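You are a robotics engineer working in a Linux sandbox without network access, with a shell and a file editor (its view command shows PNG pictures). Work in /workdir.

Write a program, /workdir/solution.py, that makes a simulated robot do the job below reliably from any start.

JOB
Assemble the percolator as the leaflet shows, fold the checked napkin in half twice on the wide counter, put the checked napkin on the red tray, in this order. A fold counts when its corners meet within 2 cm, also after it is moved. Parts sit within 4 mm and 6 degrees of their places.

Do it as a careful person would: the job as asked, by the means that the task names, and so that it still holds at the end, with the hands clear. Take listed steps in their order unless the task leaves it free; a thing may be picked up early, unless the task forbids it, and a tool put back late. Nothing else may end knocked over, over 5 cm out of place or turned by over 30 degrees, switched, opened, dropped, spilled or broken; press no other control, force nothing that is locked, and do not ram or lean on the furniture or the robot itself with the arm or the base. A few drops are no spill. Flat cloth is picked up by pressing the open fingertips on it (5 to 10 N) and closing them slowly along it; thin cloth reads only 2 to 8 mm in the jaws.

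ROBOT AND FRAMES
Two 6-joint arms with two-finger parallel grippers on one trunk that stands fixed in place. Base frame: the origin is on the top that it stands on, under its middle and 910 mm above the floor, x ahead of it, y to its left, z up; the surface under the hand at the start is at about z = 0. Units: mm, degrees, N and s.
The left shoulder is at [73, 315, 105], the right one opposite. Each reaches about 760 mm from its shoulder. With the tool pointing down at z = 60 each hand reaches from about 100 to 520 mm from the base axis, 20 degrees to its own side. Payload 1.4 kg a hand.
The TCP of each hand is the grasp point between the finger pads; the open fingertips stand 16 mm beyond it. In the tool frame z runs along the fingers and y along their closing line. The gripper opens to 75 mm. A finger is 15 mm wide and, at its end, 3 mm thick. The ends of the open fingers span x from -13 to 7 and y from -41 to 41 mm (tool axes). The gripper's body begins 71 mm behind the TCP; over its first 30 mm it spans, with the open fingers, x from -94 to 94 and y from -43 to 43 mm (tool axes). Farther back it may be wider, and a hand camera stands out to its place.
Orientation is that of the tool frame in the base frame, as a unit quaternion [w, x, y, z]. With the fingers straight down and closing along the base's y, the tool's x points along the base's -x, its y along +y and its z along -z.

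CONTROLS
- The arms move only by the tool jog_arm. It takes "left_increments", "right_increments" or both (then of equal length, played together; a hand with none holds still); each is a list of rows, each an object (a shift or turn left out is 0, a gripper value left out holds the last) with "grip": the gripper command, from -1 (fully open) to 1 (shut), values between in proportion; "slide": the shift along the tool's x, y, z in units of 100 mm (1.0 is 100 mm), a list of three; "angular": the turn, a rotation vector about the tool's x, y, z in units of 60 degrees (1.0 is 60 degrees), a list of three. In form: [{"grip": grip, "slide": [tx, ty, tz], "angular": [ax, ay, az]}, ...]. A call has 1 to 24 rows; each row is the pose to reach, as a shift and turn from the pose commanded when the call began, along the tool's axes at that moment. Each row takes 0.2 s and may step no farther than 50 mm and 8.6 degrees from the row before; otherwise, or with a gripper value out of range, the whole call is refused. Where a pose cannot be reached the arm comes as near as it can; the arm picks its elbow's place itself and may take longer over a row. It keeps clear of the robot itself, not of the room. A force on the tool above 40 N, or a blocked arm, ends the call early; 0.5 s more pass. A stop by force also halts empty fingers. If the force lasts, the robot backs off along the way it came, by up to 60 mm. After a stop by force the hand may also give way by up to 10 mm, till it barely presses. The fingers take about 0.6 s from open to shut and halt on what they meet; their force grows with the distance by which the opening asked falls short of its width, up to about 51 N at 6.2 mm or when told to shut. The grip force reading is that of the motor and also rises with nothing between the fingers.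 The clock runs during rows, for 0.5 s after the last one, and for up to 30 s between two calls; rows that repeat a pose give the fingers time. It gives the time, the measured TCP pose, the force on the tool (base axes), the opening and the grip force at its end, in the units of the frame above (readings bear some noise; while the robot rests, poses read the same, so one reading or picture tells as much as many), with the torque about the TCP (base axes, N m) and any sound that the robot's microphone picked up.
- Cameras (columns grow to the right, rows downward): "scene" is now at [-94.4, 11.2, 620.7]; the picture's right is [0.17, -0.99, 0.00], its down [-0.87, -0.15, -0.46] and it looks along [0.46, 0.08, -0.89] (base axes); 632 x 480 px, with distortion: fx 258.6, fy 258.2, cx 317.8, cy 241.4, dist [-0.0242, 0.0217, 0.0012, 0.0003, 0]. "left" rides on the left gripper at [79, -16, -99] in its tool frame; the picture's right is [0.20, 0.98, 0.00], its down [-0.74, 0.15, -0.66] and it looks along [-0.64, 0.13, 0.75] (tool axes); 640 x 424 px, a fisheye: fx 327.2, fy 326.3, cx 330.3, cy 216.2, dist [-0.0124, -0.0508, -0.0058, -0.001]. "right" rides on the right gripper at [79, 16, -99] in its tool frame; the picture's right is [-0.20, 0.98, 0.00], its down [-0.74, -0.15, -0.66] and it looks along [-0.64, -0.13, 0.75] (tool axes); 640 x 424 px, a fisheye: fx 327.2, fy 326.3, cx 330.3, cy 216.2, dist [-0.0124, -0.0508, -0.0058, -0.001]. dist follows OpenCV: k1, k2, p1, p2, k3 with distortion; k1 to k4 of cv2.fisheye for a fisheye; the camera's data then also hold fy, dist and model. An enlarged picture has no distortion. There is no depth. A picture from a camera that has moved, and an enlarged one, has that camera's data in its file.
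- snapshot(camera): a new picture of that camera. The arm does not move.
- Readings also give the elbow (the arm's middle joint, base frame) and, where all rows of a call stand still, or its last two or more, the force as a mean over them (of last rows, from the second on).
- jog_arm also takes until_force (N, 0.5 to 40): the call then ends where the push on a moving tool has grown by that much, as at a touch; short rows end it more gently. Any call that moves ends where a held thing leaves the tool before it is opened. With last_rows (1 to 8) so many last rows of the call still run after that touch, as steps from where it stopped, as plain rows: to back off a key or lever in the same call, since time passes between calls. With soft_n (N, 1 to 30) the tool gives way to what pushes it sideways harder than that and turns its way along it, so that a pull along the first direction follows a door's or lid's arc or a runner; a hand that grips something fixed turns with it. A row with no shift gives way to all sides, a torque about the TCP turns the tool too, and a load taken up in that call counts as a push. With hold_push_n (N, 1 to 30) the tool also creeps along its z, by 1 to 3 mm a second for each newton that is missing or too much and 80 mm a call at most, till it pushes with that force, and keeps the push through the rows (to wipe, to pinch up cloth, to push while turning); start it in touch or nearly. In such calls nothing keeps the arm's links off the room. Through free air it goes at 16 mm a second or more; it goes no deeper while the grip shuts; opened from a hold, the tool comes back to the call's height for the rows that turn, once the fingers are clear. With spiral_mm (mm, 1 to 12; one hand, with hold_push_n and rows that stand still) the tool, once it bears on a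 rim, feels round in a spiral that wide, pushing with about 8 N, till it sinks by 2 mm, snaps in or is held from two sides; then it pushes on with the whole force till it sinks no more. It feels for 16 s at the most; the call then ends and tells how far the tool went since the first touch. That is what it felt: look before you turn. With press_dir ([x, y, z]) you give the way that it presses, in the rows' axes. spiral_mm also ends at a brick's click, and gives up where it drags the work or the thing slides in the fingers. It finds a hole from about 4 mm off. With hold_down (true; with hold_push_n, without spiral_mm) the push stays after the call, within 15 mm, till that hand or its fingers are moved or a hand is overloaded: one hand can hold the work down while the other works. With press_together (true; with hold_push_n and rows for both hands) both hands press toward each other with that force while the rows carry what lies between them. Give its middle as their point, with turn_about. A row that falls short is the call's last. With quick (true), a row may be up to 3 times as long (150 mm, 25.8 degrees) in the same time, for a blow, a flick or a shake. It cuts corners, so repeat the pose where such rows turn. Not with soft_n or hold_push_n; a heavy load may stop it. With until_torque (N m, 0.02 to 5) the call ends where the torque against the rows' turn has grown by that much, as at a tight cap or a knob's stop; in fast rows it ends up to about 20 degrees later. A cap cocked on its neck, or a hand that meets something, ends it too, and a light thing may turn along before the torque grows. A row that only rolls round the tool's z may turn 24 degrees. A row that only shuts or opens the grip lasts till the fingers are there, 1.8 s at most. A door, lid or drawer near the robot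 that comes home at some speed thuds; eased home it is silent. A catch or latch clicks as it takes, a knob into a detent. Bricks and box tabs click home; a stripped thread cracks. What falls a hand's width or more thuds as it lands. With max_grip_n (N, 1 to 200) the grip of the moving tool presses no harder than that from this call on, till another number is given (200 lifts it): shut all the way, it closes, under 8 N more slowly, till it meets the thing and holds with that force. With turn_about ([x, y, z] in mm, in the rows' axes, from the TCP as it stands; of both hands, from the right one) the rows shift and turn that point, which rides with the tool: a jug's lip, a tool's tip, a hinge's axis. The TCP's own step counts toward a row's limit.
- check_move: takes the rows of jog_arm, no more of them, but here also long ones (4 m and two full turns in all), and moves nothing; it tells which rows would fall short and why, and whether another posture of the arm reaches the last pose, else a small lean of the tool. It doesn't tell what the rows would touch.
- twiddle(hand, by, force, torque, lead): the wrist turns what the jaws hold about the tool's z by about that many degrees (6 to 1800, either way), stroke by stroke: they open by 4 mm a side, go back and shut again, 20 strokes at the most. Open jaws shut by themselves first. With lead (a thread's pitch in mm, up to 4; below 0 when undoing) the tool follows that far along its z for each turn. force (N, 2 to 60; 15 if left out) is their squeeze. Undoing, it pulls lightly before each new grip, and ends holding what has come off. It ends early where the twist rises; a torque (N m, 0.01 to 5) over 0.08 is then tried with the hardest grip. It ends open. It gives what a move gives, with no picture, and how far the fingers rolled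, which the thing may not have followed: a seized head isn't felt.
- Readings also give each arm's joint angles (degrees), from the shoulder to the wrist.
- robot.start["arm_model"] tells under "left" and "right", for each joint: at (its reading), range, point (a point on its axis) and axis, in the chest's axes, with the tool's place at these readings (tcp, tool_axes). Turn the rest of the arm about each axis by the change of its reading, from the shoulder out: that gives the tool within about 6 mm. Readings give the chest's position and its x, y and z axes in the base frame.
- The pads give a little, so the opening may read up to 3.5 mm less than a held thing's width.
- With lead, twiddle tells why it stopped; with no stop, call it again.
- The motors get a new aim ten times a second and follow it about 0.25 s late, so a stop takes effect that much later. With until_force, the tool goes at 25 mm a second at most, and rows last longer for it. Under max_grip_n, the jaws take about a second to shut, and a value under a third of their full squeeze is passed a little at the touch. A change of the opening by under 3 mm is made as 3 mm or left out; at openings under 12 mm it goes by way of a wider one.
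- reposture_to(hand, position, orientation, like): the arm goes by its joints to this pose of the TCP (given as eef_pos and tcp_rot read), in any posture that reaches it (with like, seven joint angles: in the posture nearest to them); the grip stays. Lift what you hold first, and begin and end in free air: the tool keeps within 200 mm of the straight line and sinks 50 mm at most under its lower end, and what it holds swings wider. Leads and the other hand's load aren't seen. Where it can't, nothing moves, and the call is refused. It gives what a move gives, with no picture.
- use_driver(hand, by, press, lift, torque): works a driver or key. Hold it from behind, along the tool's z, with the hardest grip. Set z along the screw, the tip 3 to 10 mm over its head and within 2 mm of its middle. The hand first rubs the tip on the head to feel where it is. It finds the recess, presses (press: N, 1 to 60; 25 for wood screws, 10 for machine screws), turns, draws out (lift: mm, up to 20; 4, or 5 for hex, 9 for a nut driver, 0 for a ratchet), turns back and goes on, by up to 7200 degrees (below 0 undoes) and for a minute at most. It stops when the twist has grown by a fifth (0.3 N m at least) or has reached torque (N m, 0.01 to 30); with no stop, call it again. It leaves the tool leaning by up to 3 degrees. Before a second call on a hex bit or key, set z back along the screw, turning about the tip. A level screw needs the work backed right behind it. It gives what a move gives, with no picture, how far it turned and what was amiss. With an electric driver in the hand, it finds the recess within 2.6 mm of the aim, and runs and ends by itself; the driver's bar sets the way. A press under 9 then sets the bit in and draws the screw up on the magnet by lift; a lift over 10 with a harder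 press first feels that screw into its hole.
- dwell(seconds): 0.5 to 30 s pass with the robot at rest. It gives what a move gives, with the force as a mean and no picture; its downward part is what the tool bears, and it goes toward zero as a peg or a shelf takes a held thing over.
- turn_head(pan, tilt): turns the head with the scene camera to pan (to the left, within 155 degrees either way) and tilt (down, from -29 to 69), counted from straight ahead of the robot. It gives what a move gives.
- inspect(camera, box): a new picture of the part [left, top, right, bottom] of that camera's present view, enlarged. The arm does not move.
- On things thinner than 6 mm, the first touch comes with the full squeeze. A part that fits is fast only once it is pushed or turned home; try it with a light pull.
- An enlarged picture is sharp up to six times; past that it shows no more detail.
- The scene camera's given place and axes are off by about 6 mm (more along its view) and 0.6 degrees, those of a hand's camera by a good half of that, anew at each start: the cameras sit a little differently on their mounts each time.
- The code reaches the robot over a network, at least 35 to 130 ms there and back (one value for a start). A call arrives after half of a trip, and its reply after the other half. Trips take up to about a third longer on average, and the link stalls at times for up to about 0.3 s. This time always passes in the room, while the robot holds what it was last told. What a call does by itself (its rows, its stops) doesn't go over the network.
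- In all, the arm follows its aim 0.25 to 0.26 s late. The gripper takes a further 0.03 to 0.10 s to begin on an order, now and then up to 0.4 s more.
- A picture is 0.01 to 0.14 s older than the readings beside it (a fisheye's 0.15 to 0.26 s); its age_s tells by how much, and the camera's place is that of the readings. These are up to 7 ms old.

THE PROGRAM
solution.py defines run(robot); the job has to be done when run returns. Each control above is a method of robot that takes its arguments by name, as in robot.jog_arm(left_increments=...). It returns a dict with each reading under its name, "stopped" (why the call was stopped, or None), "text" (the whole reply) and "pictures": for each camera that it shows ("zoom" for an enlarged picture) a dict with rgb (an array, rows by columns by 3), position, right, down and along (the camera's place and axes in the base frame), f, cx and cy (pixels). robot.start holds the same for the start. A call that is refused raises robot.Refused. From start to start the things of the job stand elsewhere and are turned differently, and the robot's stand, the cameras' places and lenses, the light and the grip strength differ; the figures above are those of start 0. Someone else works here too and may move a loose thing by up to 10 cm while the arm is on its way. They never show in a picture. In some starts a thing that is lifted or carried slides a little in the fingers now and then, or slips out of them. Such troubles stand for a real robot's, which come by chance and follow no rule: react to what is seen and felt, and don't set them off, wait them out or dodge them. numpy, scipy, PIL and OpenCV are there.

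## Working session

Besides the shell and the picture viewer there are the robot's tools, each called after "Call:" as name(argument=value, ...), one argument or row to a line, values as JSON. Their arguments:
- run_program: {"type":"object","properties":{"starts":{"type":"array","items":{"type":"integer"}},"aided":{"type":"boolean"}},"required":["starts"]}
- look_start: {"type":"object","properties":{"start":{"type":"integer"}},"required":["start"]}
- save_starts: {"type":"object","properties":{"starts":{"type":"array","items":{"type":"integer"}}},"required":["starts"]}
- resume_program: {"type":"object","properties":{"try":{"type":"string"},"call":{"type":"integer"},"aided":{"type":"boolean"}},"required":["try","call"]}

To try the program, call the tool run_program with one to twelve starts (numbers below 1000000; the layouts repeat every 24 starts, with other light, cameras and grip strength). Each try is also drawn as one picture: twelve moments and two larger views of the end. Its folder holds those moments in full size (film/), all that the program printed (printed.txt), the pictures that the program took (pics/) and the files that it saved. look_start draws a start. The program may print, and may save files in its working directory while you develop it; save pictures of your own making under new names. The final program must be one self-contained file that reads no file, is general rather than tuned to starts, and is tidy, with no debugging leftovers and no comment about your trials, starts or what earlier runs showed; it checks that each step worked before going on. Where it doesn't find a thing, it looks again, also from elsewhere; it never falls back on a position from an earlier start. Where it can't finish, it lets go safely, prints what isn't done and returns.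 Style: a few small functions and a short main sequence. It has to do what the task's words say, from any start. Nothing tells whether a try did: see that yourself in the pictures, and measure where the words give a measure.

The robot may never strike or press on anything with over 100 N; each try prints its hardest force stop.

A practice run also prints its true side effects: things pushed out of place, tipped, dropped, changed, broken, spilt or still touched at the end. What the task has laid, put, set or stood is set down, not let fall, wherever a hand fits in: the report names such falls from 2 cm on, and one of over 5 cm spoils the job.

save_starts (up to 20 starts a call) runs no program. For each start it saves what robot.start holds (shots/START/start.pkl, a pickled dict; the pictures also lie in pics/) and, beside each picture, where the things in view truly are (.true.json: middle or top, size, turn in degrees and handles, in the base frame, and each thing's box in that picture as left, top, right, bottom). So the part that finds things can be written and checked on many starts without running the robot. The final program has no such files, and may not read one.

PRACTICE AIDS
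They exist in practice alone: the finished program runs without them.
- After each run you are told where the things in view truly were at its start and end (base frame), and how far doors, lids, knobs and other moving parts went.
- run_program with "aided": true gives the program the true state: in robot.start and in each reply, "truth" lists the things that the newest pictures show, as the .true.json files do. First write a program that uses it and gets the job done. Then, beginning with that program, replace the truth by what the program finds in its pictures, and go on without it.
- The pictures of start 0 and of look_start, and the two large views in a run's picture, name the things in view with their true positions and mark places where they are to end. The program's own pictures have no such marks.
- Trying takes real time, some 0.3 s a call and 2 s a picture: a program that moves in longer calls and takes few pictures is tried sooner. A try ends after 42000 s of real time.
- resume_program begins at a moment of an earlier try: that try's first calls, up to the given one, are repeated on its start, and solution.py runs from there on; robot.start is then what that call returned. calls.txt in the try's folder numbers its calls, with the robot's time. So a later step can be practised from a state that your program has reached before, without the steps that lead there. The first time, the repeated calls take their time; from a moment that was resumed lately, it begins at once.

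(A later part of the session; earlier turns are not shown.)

```bash
cd /workdir && cat dev/src/f_folding.py
```

```text
# ---------------------------------------------------------------- handling the napkin

PRESS = 9  # the force of the fingertips on the cloth
LEVEL = -1  # the tilt at which both fingers bear about alike once they press
RIDGE = 50  # the opening with which the middle of the napkin is pinched
BEYOND = {'left': 1.5, 'right': -0.5}  # how far past the middle that is; the lower layer's corner is to stay uncovered
LANDING = 275  # x of the fingertips when they have laid a fold down
ON_CLOTH = lattice(range(-30, 11, 5), [LEVEL], [0])
IN_AIR = lattice(range(-30, 51, 5), range(-10, 61, 10), [0])
AT_CORNER = {'left': lattice((25, 35), [-8.2], (40, 50)), 'right': lattice([0], [-6.6], [-31])}
BITE, SCRAPE = {'left': 38, 'right': 46}, {'left': 10, 'right': 10}  # the opening and the force with which a corner is scraped up
FEED = {'left': 1.5, 'right': 1.5}
ASIDE = {'left': 6, 'right': -3.5}  # how far left of the corner that begins, as a leaning hand creeps to the right
DRAG = {'left': 3, 'right': 7}  # how far the open hand goes at least before it shuts
LYING = np.array([172, 159])  # how long the lying half looks on its right and left side when the corners will meet
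LIFT, INSET = 130, 4  # where the fingertips hold a corner: over the counter while the crease forms, and in from the side
SIDE = 343  # of the open napkin
AMPLE = 22  # room for a hand


def slanted(arm, p, forward, lean, tilt, swing):
    """The pose with the tips at p that closes along `forward` turned by the swing, tilts that way and leans inward."""
    yaw = heading(forward) + swing
    return tilted(tips_at(p, yaw - 90 * arm.sign, lean), towards(yaw), tilt)


def upper_side(T):
    """The way from the lower finger of a tilted hand to the upper one."""
    return T[:3, 1] * np.sign(T[2, 1])


def plan_hands(points, forward, wishes, stances, posts):
    """For both hands, the stances (lean, tilt, skew) nearest to the wished ones that leave them room; and that room."""
    rooms, bodies, costs = [], [], []
    for arm, p in points.items():
        room, body = zip(*(arm.clearance(slanted(arm, p, forward, *stance), posts) for stance in stances))
        rooms.append(np.array(room))
        bodies.append(np.array(body))
        costs.append(np.sum(((stances - wishes[arm]) / [20, 15, 12]) ** 2, 1) + 0.5 * np.maximum(15 - rooms[-1], 0))
    a, b = bodies[0][:, None, :, None], bodies[1][:, None]
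    apart = np.min(norm(a[..., :3] - b[..., :3]) - a[..., 3] - b[..., 3], (2, 3))
    i, j = np.unravel_index(np.argmin(costs[0][:, None] + costs[1] + 0.5 * np.maximum(30 - apart, 0)), apart.shape)
    return dict(zip(points, stances[[i, j]])), min(rooms[0][i], rooms[1][j], apart[i, j])


def roomiest(arm, poses, posts):
    """The room that the hand has in the best of the poses, earlier ones preferred, and the index of that one."""
    best = (-np.inf, 0)
    for i, T in enumerate(poses):
        if best[0] < AMPLE - i:
            best = max(best, (min(arm.clearance(T, posts)[0], AMPLE) - i, i))
    return best


def motion(centre, move, angle):
    """A level motion that turns things about the centre and shifts them."""
    return rigid(about_z(angle), centre + move) @ rigid(p=-centre)


def oblong_room(poses, half, posts):
    """The room between the posts and an oblong with these half sides at the poses (x, y, heading)."""
    room = np.inf
    for place, radius, _ in posts:
        d = (place[0] - poses[..., 0] + 1j * (place[1] - poses[..., 1])) * np.exp(-1j * np.radians(poses[..., 2]))
        dx, dy = np.abs(d.real) - half[0], np.abs(d.imag) - half[1]
        room = np.minimum(room, np.hypot(np.maximum(dx, 0), np.maximum(dy, 0)) + np.minimum(np.maximum(dx, dy), 0) - radius)
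    return room


class Napkin:
    """Where the napkin lies, and the ways of sliding it."""

    def __init__(self, rig):
        self.rig = rig
        self.posts = self.seen = self.rim = self.corners = None

    def look(self, near=None):
        """Find the napkin, on the counter's right part or near a given place."""
        self.seen = overview(self.rig, COUNTER if near is None else plane(near - 200, near + 200, 1, 2))
        self.rim = silhouette(self.seen)
        self.corners = corners_of(self.seen, self.rim)
        self.C = report(self)  # dbg
        if near is not None and norm(self.middle - near) > 70:
            self.look(self.middle)

    def survey(self, near=None):
        """Begin a step with the hands clear, and with a new look at the napkin and at what stands round it."""
        self.rig.withdraw()
        self.look(near)
        self.posts, self.rig.on_cloth = obstacles(self.rig), True

    @property
    def folds(self):
        """How often the napkin is folded, by its size."""
        errors = np.abs(np.sort(self.sides) - SIDE / np.array([[1, 1], [2, 1], [2, 2]])).max(1)
        if errors.min() > 55:
            raise Trouble('the napkin does not lie flat and square')
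        return errors.argmin()

    @property
    def middle(self):
        return self.corners.mean(0)

    @property
    def forward(self):
        near_left, near_right, far_right, far_left = self.corners
        return unit(far_left - near_left + far_right - near_right)

    @property
    def sides(self):
        """The napkin's lengths away from the robot and across."""
        edges = norm(self.corners - np.roll(self.corners, 1, 0))
        return np.array([edges[::2].mean(), edges[1::2].mean()])

    @property
    def barriers(self):
        """The posts that the lying napkin can run into."""
        bases = [(arm.base + [0, y, 0], 50 - abs(y) / 4, 0) for arm in self.rig.arms for y in (-65, 0, 65)]
        return self.posts[:1] + self.posts[-3:] + bases

    def edge(self, p, way):
        """The point where the napkin ends, going that way from p."""
        offsets = self.rim - p
        reach = offsets[np.abs(offsets @ np.cross(way, UP)) < 25] @ way
        return p + way * np.median(reach[reach > 0])

    def check(self, arms, sigma):
        if not all(calibrate(arm, self.seen, sigma) for arm in arms):
            raise Trouble('the napkin is not where it was seen')

    def approach(self, arm, p, yaws, motions, width, force):
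        """Press the open fingers on the cloth at p, in the pose that leaves the hand most room during the motions."""
        rig, poses = self.rig, [tips_at(p, yaw, lean) for yaw in yaws for lean in (0, -15, 15, -30, 30)]
        rooms = [min(arm.clearance(M @ T, self.posts)[0] for M in [np.eye(4), rigid(p=UP * 30), *motions]) for T in poses]
        best = np.argmax(np.minimum(rooms, 20) - [60 * T[2, 2] - 0.02 * arm.solve(T)[1] for T in poses])
        say('  approach', arm.side, p[:2], yaws[best // 5], best % 5, rooms[best])  # dbg
        if rooms[best] < -10:
            raise Trouble('there is no room for the hand')
        rig.go({arm: arm.swing(arm.raised(poses[best], 210))}, width=width)
        rig.go({arm: arm.raised(poses[best], 110)})
        self.check([arm], 3)
        rig.go({arm: arm.raised(poses[best], 55)}, step=25)
        rig.settle({arm: shift(poses[best], UP * 22)}, 2, step=25)
        rig.touch(arm, p[2] + 1, force, 10)

    def slide(self, arm, p, motions, yaws=np.arange(0, 360, 15)):
        """Press on the cloth at p and take it through the motions; its layers keep their places on each other."""
        self.approach(arm, p, yaws, motions[::-3], 75, PRESS)
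        arm.log = []  # dbg
        first = arm.pose
        for M in [*motions, motions[-1]]:
            self.rig.level([arm], PRESS)
            step = motion(arm.tip, (apply(M @ first, TIP) - arm.tip) * FLAT, np.degrees(gap(arm.pose, M @ first)[5]))
            self.rig.go({arm: step @ arm.pose}, 12, 5, hold_push_n=PRESS, press_dir=downward(arm), hold_down=True)
        say('  slid', (gap(first, arm.pose) * [1, 1, 1, 57, 57, 57])[[0, 1, 5]].round(), len(arm.log))  # dbg
        self.rig.go({arm: shift(arm.pose, UP * 45)}, step=15)
        self.rig.rise(arm, 200)

    def arrange(self, half, hands, places, cost):
        """Slide the napkin to a place (x, y, heading) of low cost where each hand has room in one of its poses on it."""
        def worth(place):
            T = rigid(about_z(place[2]), place * FLAT)
            room = min(oblong_room(place, half, self.barriers) + 20, AMPLE)
            for arm, poses in hands.items():
                room = min(room, roomiest(arm, T @ poses, self.posts)[0]) if room > -20 else room
            return room - cost(place)

        goal = max(places, key=worth)
        for margin in (8, 12, 16, 24, 32):
            length, width = self.sides
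            now = at_height(self.middle, heading(self.forward) + 90 * (length < 0.75 * width))
            say('arr', *now.round().astype(int), round(worth(now)), '>', *goal.astype(int), round(worth(goal)))  # dbg
            if worth(now) > worth(goal) - margin:
                return
            change = goal - now + UP * 5 * np.clip((goal - now)[2] / 3, -1, 1)
            motions = [motion(self.middle, step * FLAT, step[2]) for step in np.linspace(0, change, int(norm(change) / 11) + 3)[1:]]
            self.slide(self.rig.right, self.middle, motions, now[2] + (np.arange(0, 360, 30) if half[0] == half[1] else np.array([90, 270, 290])))
            self.look()
        raise Trouble('the napkin does not slide to where there is room')


class Folding:
    """Folds the napkin by pinching it up along its middle with both hands and laying it down doubled."""

    def __init__(self, napkin):
        self.rig, self.napkin = napkin.rig, napkin

    def grips(self):
        """The points near the middle of the left and right edge at which the hands pinch."""
        napkin = self.napkin
        near_left, near_right, far_right, far_left = napkin.corners
        across = unit(2 * unit(near_left - near_right + far_left - far_right) + np.cross(UP, napkin.forward))
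        return {arm: napkin.edge(napkin.middle + napkin.forward * BEYOND[arm.side], across * arm.sign) - across * arm.sign * 16 for arm in self.rig.arms}

    def route(self, grips, forward, stances, steps):
        """The hands' poses at each step (ahead, height, tilt) from the grip points, each planned from the one before."""
        paths = {arm: [] for arm in grips}
        for ahead, height, tilts in steps:
            points = {arm: p + forward * ahead + UP * height for arm, p in grips.items()}
            wishes = {arm: (stances[arm][0], tilt, 0) for arm, tilt in zip(grips, np.broadcast_to(tilts, 2))}
            stances, room = plan_hands(points, forward, wishes, IN_AIR, self.napkin.posts)
            if room < 8: say('  tight', ahead, height, *stances.values(), room)  # dbg
            for arm in grips:
                paths[arm].append(slanted(arm, points[arm], forward, *stances[arm]))
        return paths

    def descend(self, grips, stances):
        """Bring the open hands just over the grip points, checking on the way that they see the napkin where it was."""
        rig, forward = self.rig, self.napkin.forward
        paths = self.route(grips, forward, stances, [(0, 80, 0), (0, 130, 0), (0, 240, 30)])
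        low = {arm: slanted(arm, grips[arm], forward, *stances[arm]) for arm in grips}
        rig.go({arm: arm.swing(path[2]) for arm, path in paths.items()}, width=75)
        rig.go({arm: path[1] for arm, path in paths.items()})
        for arm in grips:
            if not arm.mount.any():
                arm.find_mount()
        self.napkin.check(grips, 0.5)
        rig.go({arm: [paths[arm][0], shift(low[arm], UP * 30)] for arm in grips}, step=25, width=RIDGE)
        self.napkin.check(grips, 0.5)
        rig.settle({arm: shift(T, UP * 10) for arm, T in low.items()}, 1.2, step=25)

    def pinch(self):
        """Press the fingertips on the cloth, gather a ridge between them, shut them on it, and raise it."""
        rig, arms = self.rig, self.rig.arms
        span, parted = rig.left.tip - rig.right.tip, 0
        gathered(self.napkin, 0)  # dbg
        for arm in arms:
            arm.log = []  # dbg
            rig.touch(arm, 0, PRESS, 8, hold_down=True)
        for width in (RIDGE - 10, RIDGE - 20):
            rig.level(arms, PRESS)
            gathered(self.napkin, 1)  # dbg
            crept = np.clip(norm(span) - norm(rig.left.tip - rig.right.tip), 0, 10)  # the soft wrists give as they press
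            parted += crept
            apart = {arm: inv(arm.pose) @ shift(arm.pose, unit(span) * arm.sign * crept) for arm in arms}
            rig.jog({arm: [jog_row(apart[arm], width + more) for more in (10, 5, 0, 0)] for arm in arms},
                    hold_push_n=PRESS, press_dir=downward(*arms), hold_down=True)
        gathered(self.napkin, 1)  # dbg
        for arm in arms:
            rig.push(arm, 1, 10)
        while not rig.jog(dict.fromkeys(arms, [jog_row(np.eye(4), 0)] * 3)):
            pass
        gathered(self.napkin, 1); say('pinch', *[arm.width for arm in arms])  # dbg
        rig.go({arm: shift(arm.pose, UP * 45 + unit(span) * arm.sign * (3 - parted)) for arm in arms}, step=15)
        gathered(self.napkin, 2)  # dbg
        if min(arm.width for arm in arms) < 1:
            raise Trouble('the fingers catch no cloth')

    def touch_down(self):
        """Feel for the lying cloth, as the hands' heights are not known well where they lay it down."""
        for arm in self.rig.arms:
            self.rig.touch(arm, 3, 2, 6)

    def let_go(self, forward, stances):
        """Raise the upper fingers of the tilted hands off the cloth, and draw the lower ones out from under it."""
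        rig = self.rig
        opened = {arm: shift(arm.pose, 18 * upper_side(arm.pose)) for arm in rig.arms}
        rig.go(opened, step=8, width=38)
        close(rig.right, 'e')  # dbg
        clear = {arm: apply(T, TIP) - 25 * unit(T[:3, 2] * FLAT) for arm, T in opened.items()}
        rig.go(self.route(clear, forward, stances, [(0, 10, 45), (-10, 30, 45), (20, 145, 45)]), step=15)

    def landing(self):
        """The place between the pot and the microwave where a fold is laid down."""
        pot, (wall, radius, _) = self.napkin.posts[0][0], self.napkin.posts[-1]
        return np.array([LANDING, min((pot[1] - 44 + wall[1] + radius) / 2, -150), 0])

    def first_fold(self):
        """Pinch the napkin up along its middle till both halves hang, and lay it down doubled."""
        rig, napkin, hang = self.rig, self.napkin, SIDE / 2 - 10
        now = at_height(napkin.middle, heading(napkin.forward))
        hands = {arm: [slanted(arm, about_z(-now[2]) @ (p - napkin.middle), towards(0), lean, LEVEL, 0) for lean in (-10, 0, -25, 10)]
                 for arm, p in self.grips().items()}
        napkin.arrange((175, 175), hands, now + lattice(range(-150, 1, 15), range(-120, 61, 15), [0]),
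                       lambda place: 0.06 * norm(place - now))
        keep(rig)  # dbg
        grips, forward = self.grips(), napkin.forward
        stances, room = plan_hands(grips, forward, dict.fromkeys(grips, (0, LEVEL, 0)), ON_CLOTH, napkin.posts)
        say('stances', *stances.values(), room)  # dbg
        self.descend(grips, stances)
        self.pinch()
        grips = {arm: p + np.cross(UP, forward) * arm.sign * 4 for arm, p in grips.items()}
        rig.go(self.route(grips, forward, stances, [(0, 70, 0), (0, 110, 10), (0, hang + 20, 30)]), step=15)
        half = norm(np.subtract(*grips.values())) / 2
        hang_log(rig, 'h')  # dbg
        ends = {arm: self.landing() + [0, arm.sign * half, 0] for arm in grips}
        steps = [(hang + 45, hang + 20, 40), (hang + 25, hang, 40), (hang - 20, hang - 20, 40), (hang - 60, hang - 52, 40), (10, 20, 45), (0, 13, 45)]
        paths = self.route(ends, towards(0), stances, steps)
        rig.go({arm: path[0] for arm, path in paths.items()}, step=15)
        hang_log(rig, 'i')  # dbg
        rig.go({arm: path[1:] for arm, path in paths.items()}, step=15)
        hang_log(rig, 'j')  # dbg
        self.touch_down()
        rig.settle({arm: shift(path[-1], [0, -4 * arm.sign, 0]) for arm, path in paths.items()}, 2.5, step=10)
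        hang_log(rig, 'k'); say('hang', *LOG); LOG.clear()  # dbg
        self.let_go(towards(0), stances)

    def second_fold(self):
        """Turn the doubled napkin lengthwise, take its far corners, draw it out a little, and lay them on the near ones."""
        rig, napkin, arms = self.rig, self.napkin, self.rig.arms[::-1]
        hands = {arm: [slanted(arm, [160, arm.sign * 75, 0], towards(0), *stance) for stance in AT_CORNER[arm.side]] for arm in arms}
        napkin.arrange((175, 88), hands, lattice((280, 295, 310), range(-260, -110, 10), (0, 8, 16, 24)),
                       lambda place: norm((place - self.landing() - [20, 25, 0]) * [0.3, 0.05, 0.4]))
        keep(rig)  # dbg
        grips = {arm: Corner(napkin, arm, corner).take() for arm, corner in zip(arms, napkin.corners[2:])}
        rel(napkin, 'held', rig.right.tip, rig.left.tip); keep(rig, 'held', napkin.corners, napkin.C, napkin.posts, FIRST, list(grips.values()))  # dbg
        Flip(self, grips).run()

    def fold(self, number):
        """Make the first or the second fold, unless it is there already, and check it."""
        self.napkin.survey()
        if self.napkin.folds < number:
            (self.first_fold, self.second_fold)[self.napkin.folds]()
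            self.napkin.look()
        if self.napkin.folds < number:
            raise Trouble('the fold has not formed')


class Flip:
    """Turns the far half over by its held corners. Where the crease forms decides whether the corners meet."""

    def __init__(self, folding, grips):
        self.folding, self.rig, self.grips = folding, folding.rig, grips
        self.forward, self.stances = folding.napkin.forward, dict.fromkeys(grips, (30, 0, 0))
        self.corner = folding.napkin.corners[1] + self.forward * 130  # the loose corner of the lying half
        self.span = self.skew = None  # between the hands, and of their line to the lying half
        self.slack = np.array([-2.0, 3.0])  # by how much the right and the left hand keep inside the usual arc

    def look(self, within):
        """Follow the lying half by its near corners, and tell where the crease's ends are if they show."""
        middle = self.corner + about_z(45) @ self.forward * 120
        view = self.rig.scene(middle[0] + np.array([-150, 130]), middle[1] + np.array([-150, 150]))
        seen = layers(view, plane(middle - 180, middle + 180, 1, 1))
        rim, ways = silhouette(seen, 0.03), [about_z(angle) @ self.forward for angle in (-145, 135, -40, 40)]
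        corner, other, *crease = (p if stands_free(seen, p := outermost(rim, way), way) else p * np.nan for way in ways)
        if norm(corner - self.corner) < within:
            self.corner = corner
        if abs(norm(other - corner) - 165) < 12:
            self.forward = towards(heading(other - corner) - 93)
        warp(self, view, crease, self.excess(crease))  # dbg
        return crease

    def excess(self, crease):
        """How much too long the lying half is on the right and on the left; a hidden end is taken to be like the other."""
        sides = crease - self.corner
        excess = sides @ (unit(sides[0]) if np.isfinite(sides).all() else self.forward) - LYING
        known = np.abs(excess) < 45
        return np.where(known, excess, excess[known].sum())

    def follow(self, within):
        """Look, and keep to the line on which the cloth trails, as a pull to the side would turn the lying half."""
        self.look(within)
        offset = self.rig.right.tip - self.corner
        self.skew = offset @ np.cross(UP, self.forward) / (offset @ self.forward) - INSET / 135
        return offset @ self.forward

    def lead(self, steps):
        """Take the held corners through the steps (ahead of the lying corner, height, tilt)."""
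        left, paths = np.cross(UP, self.forward), {arm: [] for arm in self.grips}
        for step in steps:
            inward = unit(self.forward * (SIDE / 2 - step[0]) - UP * (step[1] - 15))
            ends = self.corner + left * (INSET + self.skew * step[0]) + [0 * UP, left * self.span + UP * 8] + np.outer(self.slack, inward)
            for arm, path in self.folding.route(dict(zip(paths, ends)), self.forward, self.stances, [step]).items():
                paths[arm] += path
        self.rig.go(paths, step=12)
        self.rig.settle({arm: path[-1] for arm, path in paths.items()}, 3, step=12)

    def taut_span(self):
        """Part the hands till the cloth between them tugs at the resting one."""
        left, right = self.rig.arms
        way = unit(left.tip - right.tip)
        for step in range(14):
            rest = right.tip
            self.rig.go({left: shift(left.pose, way * 5)})
            LOG.append(f'{(left.tip - right.tip) @ way:.0f}' + f'+{(right.tip - rest) @ way:.1f}' * int(abs((right.tip - rest) @ way) > 0.25))  # dbg
            if step and (right.tip - rest) @ way > 0.7:
                break
        return norm(left.tip - right.tip)

    def draw_out(self):
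        """Drag the napkin forward by its raised end, and tell how far the hands are then ahead of the other end."""
        closer = {arm: p - np.cross(UP, self.forward) * (arm.sign * 6 + 14) for arm, p in self.grips.items()}
        self.rig.go(self.folding.route(closer, self.forward, self.stances, [(5, 60, 20), (30, 100, 30), (75, LIFT - 4, 40)]), step=12)
        self.span = self.taut_span() - 11
        say('span', *LOG[:1], *LOG[-3:]); LOG.clear()  # dbg
        return np.clip(self.follow(100), 225, 255)

    def turn_over(self):
        self.lead([(160, LIFT, 30)])
        self.follow(50)
        self.lead([(113, 99, 30), (73, 65, 40)])
        with suppress(Trouble):
            self.corner = corner_seen(self.rig.right, self.corner, about_z(-145) @ self.forward, 25)
        self.lead([(39, 34, 40), (17, 15, (20, 40))])
        return self.excess(self.look(25))

    def let_go(self):
        """One hand after the other opens a little and combs its corner out."""
        rig = self.rig
        for arm in rig.arms:
            rig.go({arm: shift(arm.pose, 9 * upper_side(arm.pose))}, step=4, width=20)
            points = {other: other.tip + np.cross(UP, self.forward) * other.sign * 28 for other in rig.arms}
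            rig.go({arm: self.folding.route(points, self.forward, self.stances, [(-35, 0, 30), (-38, 35, 30)])[arm]}, step=10)
            where(rig, self.forward, 'p', arm)  # dbg
        rig.go(self.folding.route({arm: arm.tip for arm in rig.arms}, self.forward, self.stances, [(30, 120, 45)]), step=15)

    def run(self):
        ahead = self.draw_out()
        for attempt in range(3):
            excess = self.turn_over()
            if attempt == 2 or max(abs(excess[0]), abs(excess[1] - excess[0]) / 2) < 16:
                break
            self.lead([(75, 65, 30), (160, LIFT - 10, 30)])
            self.slack = self.slack - np.clip(excess * 0.3, -6, 6)
            self.lead([(230, LIFT - 10, 30), (ahead + 10 + self.slack[0], LIFT, 40)])
        self.lead([(16, 15, 40)])
        rig = self.rig; hand(rig.right, 'd'); hand(rig.left, 'd'); say('lay', *LOG); rel(self.folding.napkin, 'down', rig.right.tip); keep(rig, 'down', self.forward)  # dbg
        self.let_go()


class Corner:
    """A far corner of the doubled napkin, and the hand that takes it."""

    def __init__(self, napkin, arm, place):
        self.rig, self.napkin, self.arm, self.place = napkin.rig, napkin, arm, place
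        self.bite, stances = BITE[arm.side], AT_CORNER[arm.side]
        room, best = roomiest(arm, [slanted(arm, place - napkin.forward * 12, napkin.forward, *stance) for stance in stances], napkin.posts)
        if room < 0:
            raise Trouble('there is no room for the hand')
        self.stance = stances[best]
        self.out = about_z(self.stance[2]) @ napkin.forward

    def pose(self, distance, z):
        """The hand's pose at the height z, with the open outer finger that far beyond the corner."""
        p = self.place + self.out * (distance - self.bite / 2) + np.cross(UP, self.out) * ASIDE[self.arm.side]
        return self.arm.raised(slanted(self.arm, p, self.napkin.forward, *self.stance), z)

    @property
    def slope(self):
        """The tilt that the hand really has; it nears zero as the inner finger comes down on the cloth."""
        closing = self.arm.pose[:3, 1]
        return np.degrees(np.arcsin(closing[2] * np.sign(closing @ self.out)))

    def locate(self):
        """Find the counter's height and the corner's place from close by."""
        rig, arm = self.rig, self.arm
        above = self.pose(15, 45)
        rig.go({arm: shift(above, -15 * above[:3, 0] * FLAT)}, step=10, width=self.bite)
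        self.place = corner_seen(arm, self.place, self.out, 50)
        rig.settle({arm: self.pose(15, 18)}, 3, step=15)
        rig.touch(arm, 0, 4, 8)
        with suppress(Trouble):
            self.place = corner_seen(arm, self.place, self.out, 40)
        if rig.robot.truth and arm is rig.right: FIRST.setdefault('map', (self.place - nap(rig)[0][0]) * FLAT)  # dbg
        rig.go({arm: shift(arm.pose, UP * 25)}, step=10)
        return self.place

    def drag(self, distances, widths):
        arm = self.arm
        rows = [jog_row(inv(arm.pose) @ shift(arm.pose, -self.out * d), width) for d, width in zip(distances, widths)]
        self.rig.jog({arm: rows}, hold_push_n=SCRAPE[arm.side], press_dir=downward(arm), hold_down=True)

    def scrape(self):
        """Sweep the corner into the jaws. The soft wrist, bent by the drag, keeps the outer finger under both layers."""
        rig, arm = self.rig, self.arm
        rig.settle({arm: self.pose(5, 8)}, step=10)
        rig.push(arm, SCRAPE[arm.side], 6, hold_down=True)
        start = arm.tip
        self.log = [round((start - self.place) @ self.out + self.bite / 2), round((start - self.place) @ np.cross(UP, self.out))]; note = lambda: self.log.append((round(10 * self.slope), round((start - arm.tip) @ self.out), round((arm.tip - self.place) @ np.cross(UP, self.out))))  # dbg
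        for _ in range(10):
            if (start - arm.tip) @ self.out < (DRAG[arm.side] if self.slope > -3.7 else 14):
                self.drag((3, 6, 9), [None] * 3)
        note(); close(arm, 'a' if arm is rig.right else 'A')  # dbg
        self.drag(np.arange(1, 7) * FEED[arm.side], self.bite - np.arange(1, 7) * 4)
        note(); close(arm, 'b' if arm is rig.right else 'B')  # dbg
        rig.jaws(arm, 0, 0)

    def is_held(self):
        """Lift the corner and look whether a layer has stayed behind."""
        rig, arm = self.rig, self.arm
        rig.go({arm: shift(arm.pose, UP * 35 + self.out * 20)}, step=10)
        rig.go({arm: self.pose(-35, 50)}, step=10)
        rim = silhouette(layers(arm.look(), plane(self.place - 90, self.place + 90, 1, 1)), 0.05)
        cleared = (self.place - outermost(rim, self.out)) @ self.out
        say('scrape', arm.side[0], str(self.log).replace(' ', ''), arm.width, round(cleared), ints(in_tool(self.napkin)) * (arm is rig.right)); close(arm, 'c' if arm is rig.right else 'C')  # dbg
        return arm.width > 0.5 and cleared > (20 if arm is rig.left else 32)

    def take(self):
        """Get hold of the corner with all its layers, lean the hand out of the other's way, and tell where it is."""
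        rig, arm = self.rig, self.arm
        rig.go({arm: arm.swing(self.pose(15, 220))}, width=self.bite)
        rig.go({arm: self.pose(15, 120)})
        calibrate(arm, self.napkin.seen, 2)
        home = self.locate()
        for _ in range(5):
            self.scrape()
            if self.is_held():
                self.place, self.stance = home, (30, 0, self.stance[2] / 2)
                rig.go({arm: self.pose(self.bite / 2 - 40, 20)}, step=10)
                return home - self.out * 40
            rig.go({arm: self.pose(-11, 8)}, step=8)
            self.stance = self.stance * [1, 0, 1] + [0, max(self.stance[1], -6.5), 0]
            self.locate()
        raise Trouble('the fingers do not catch the corner')
```

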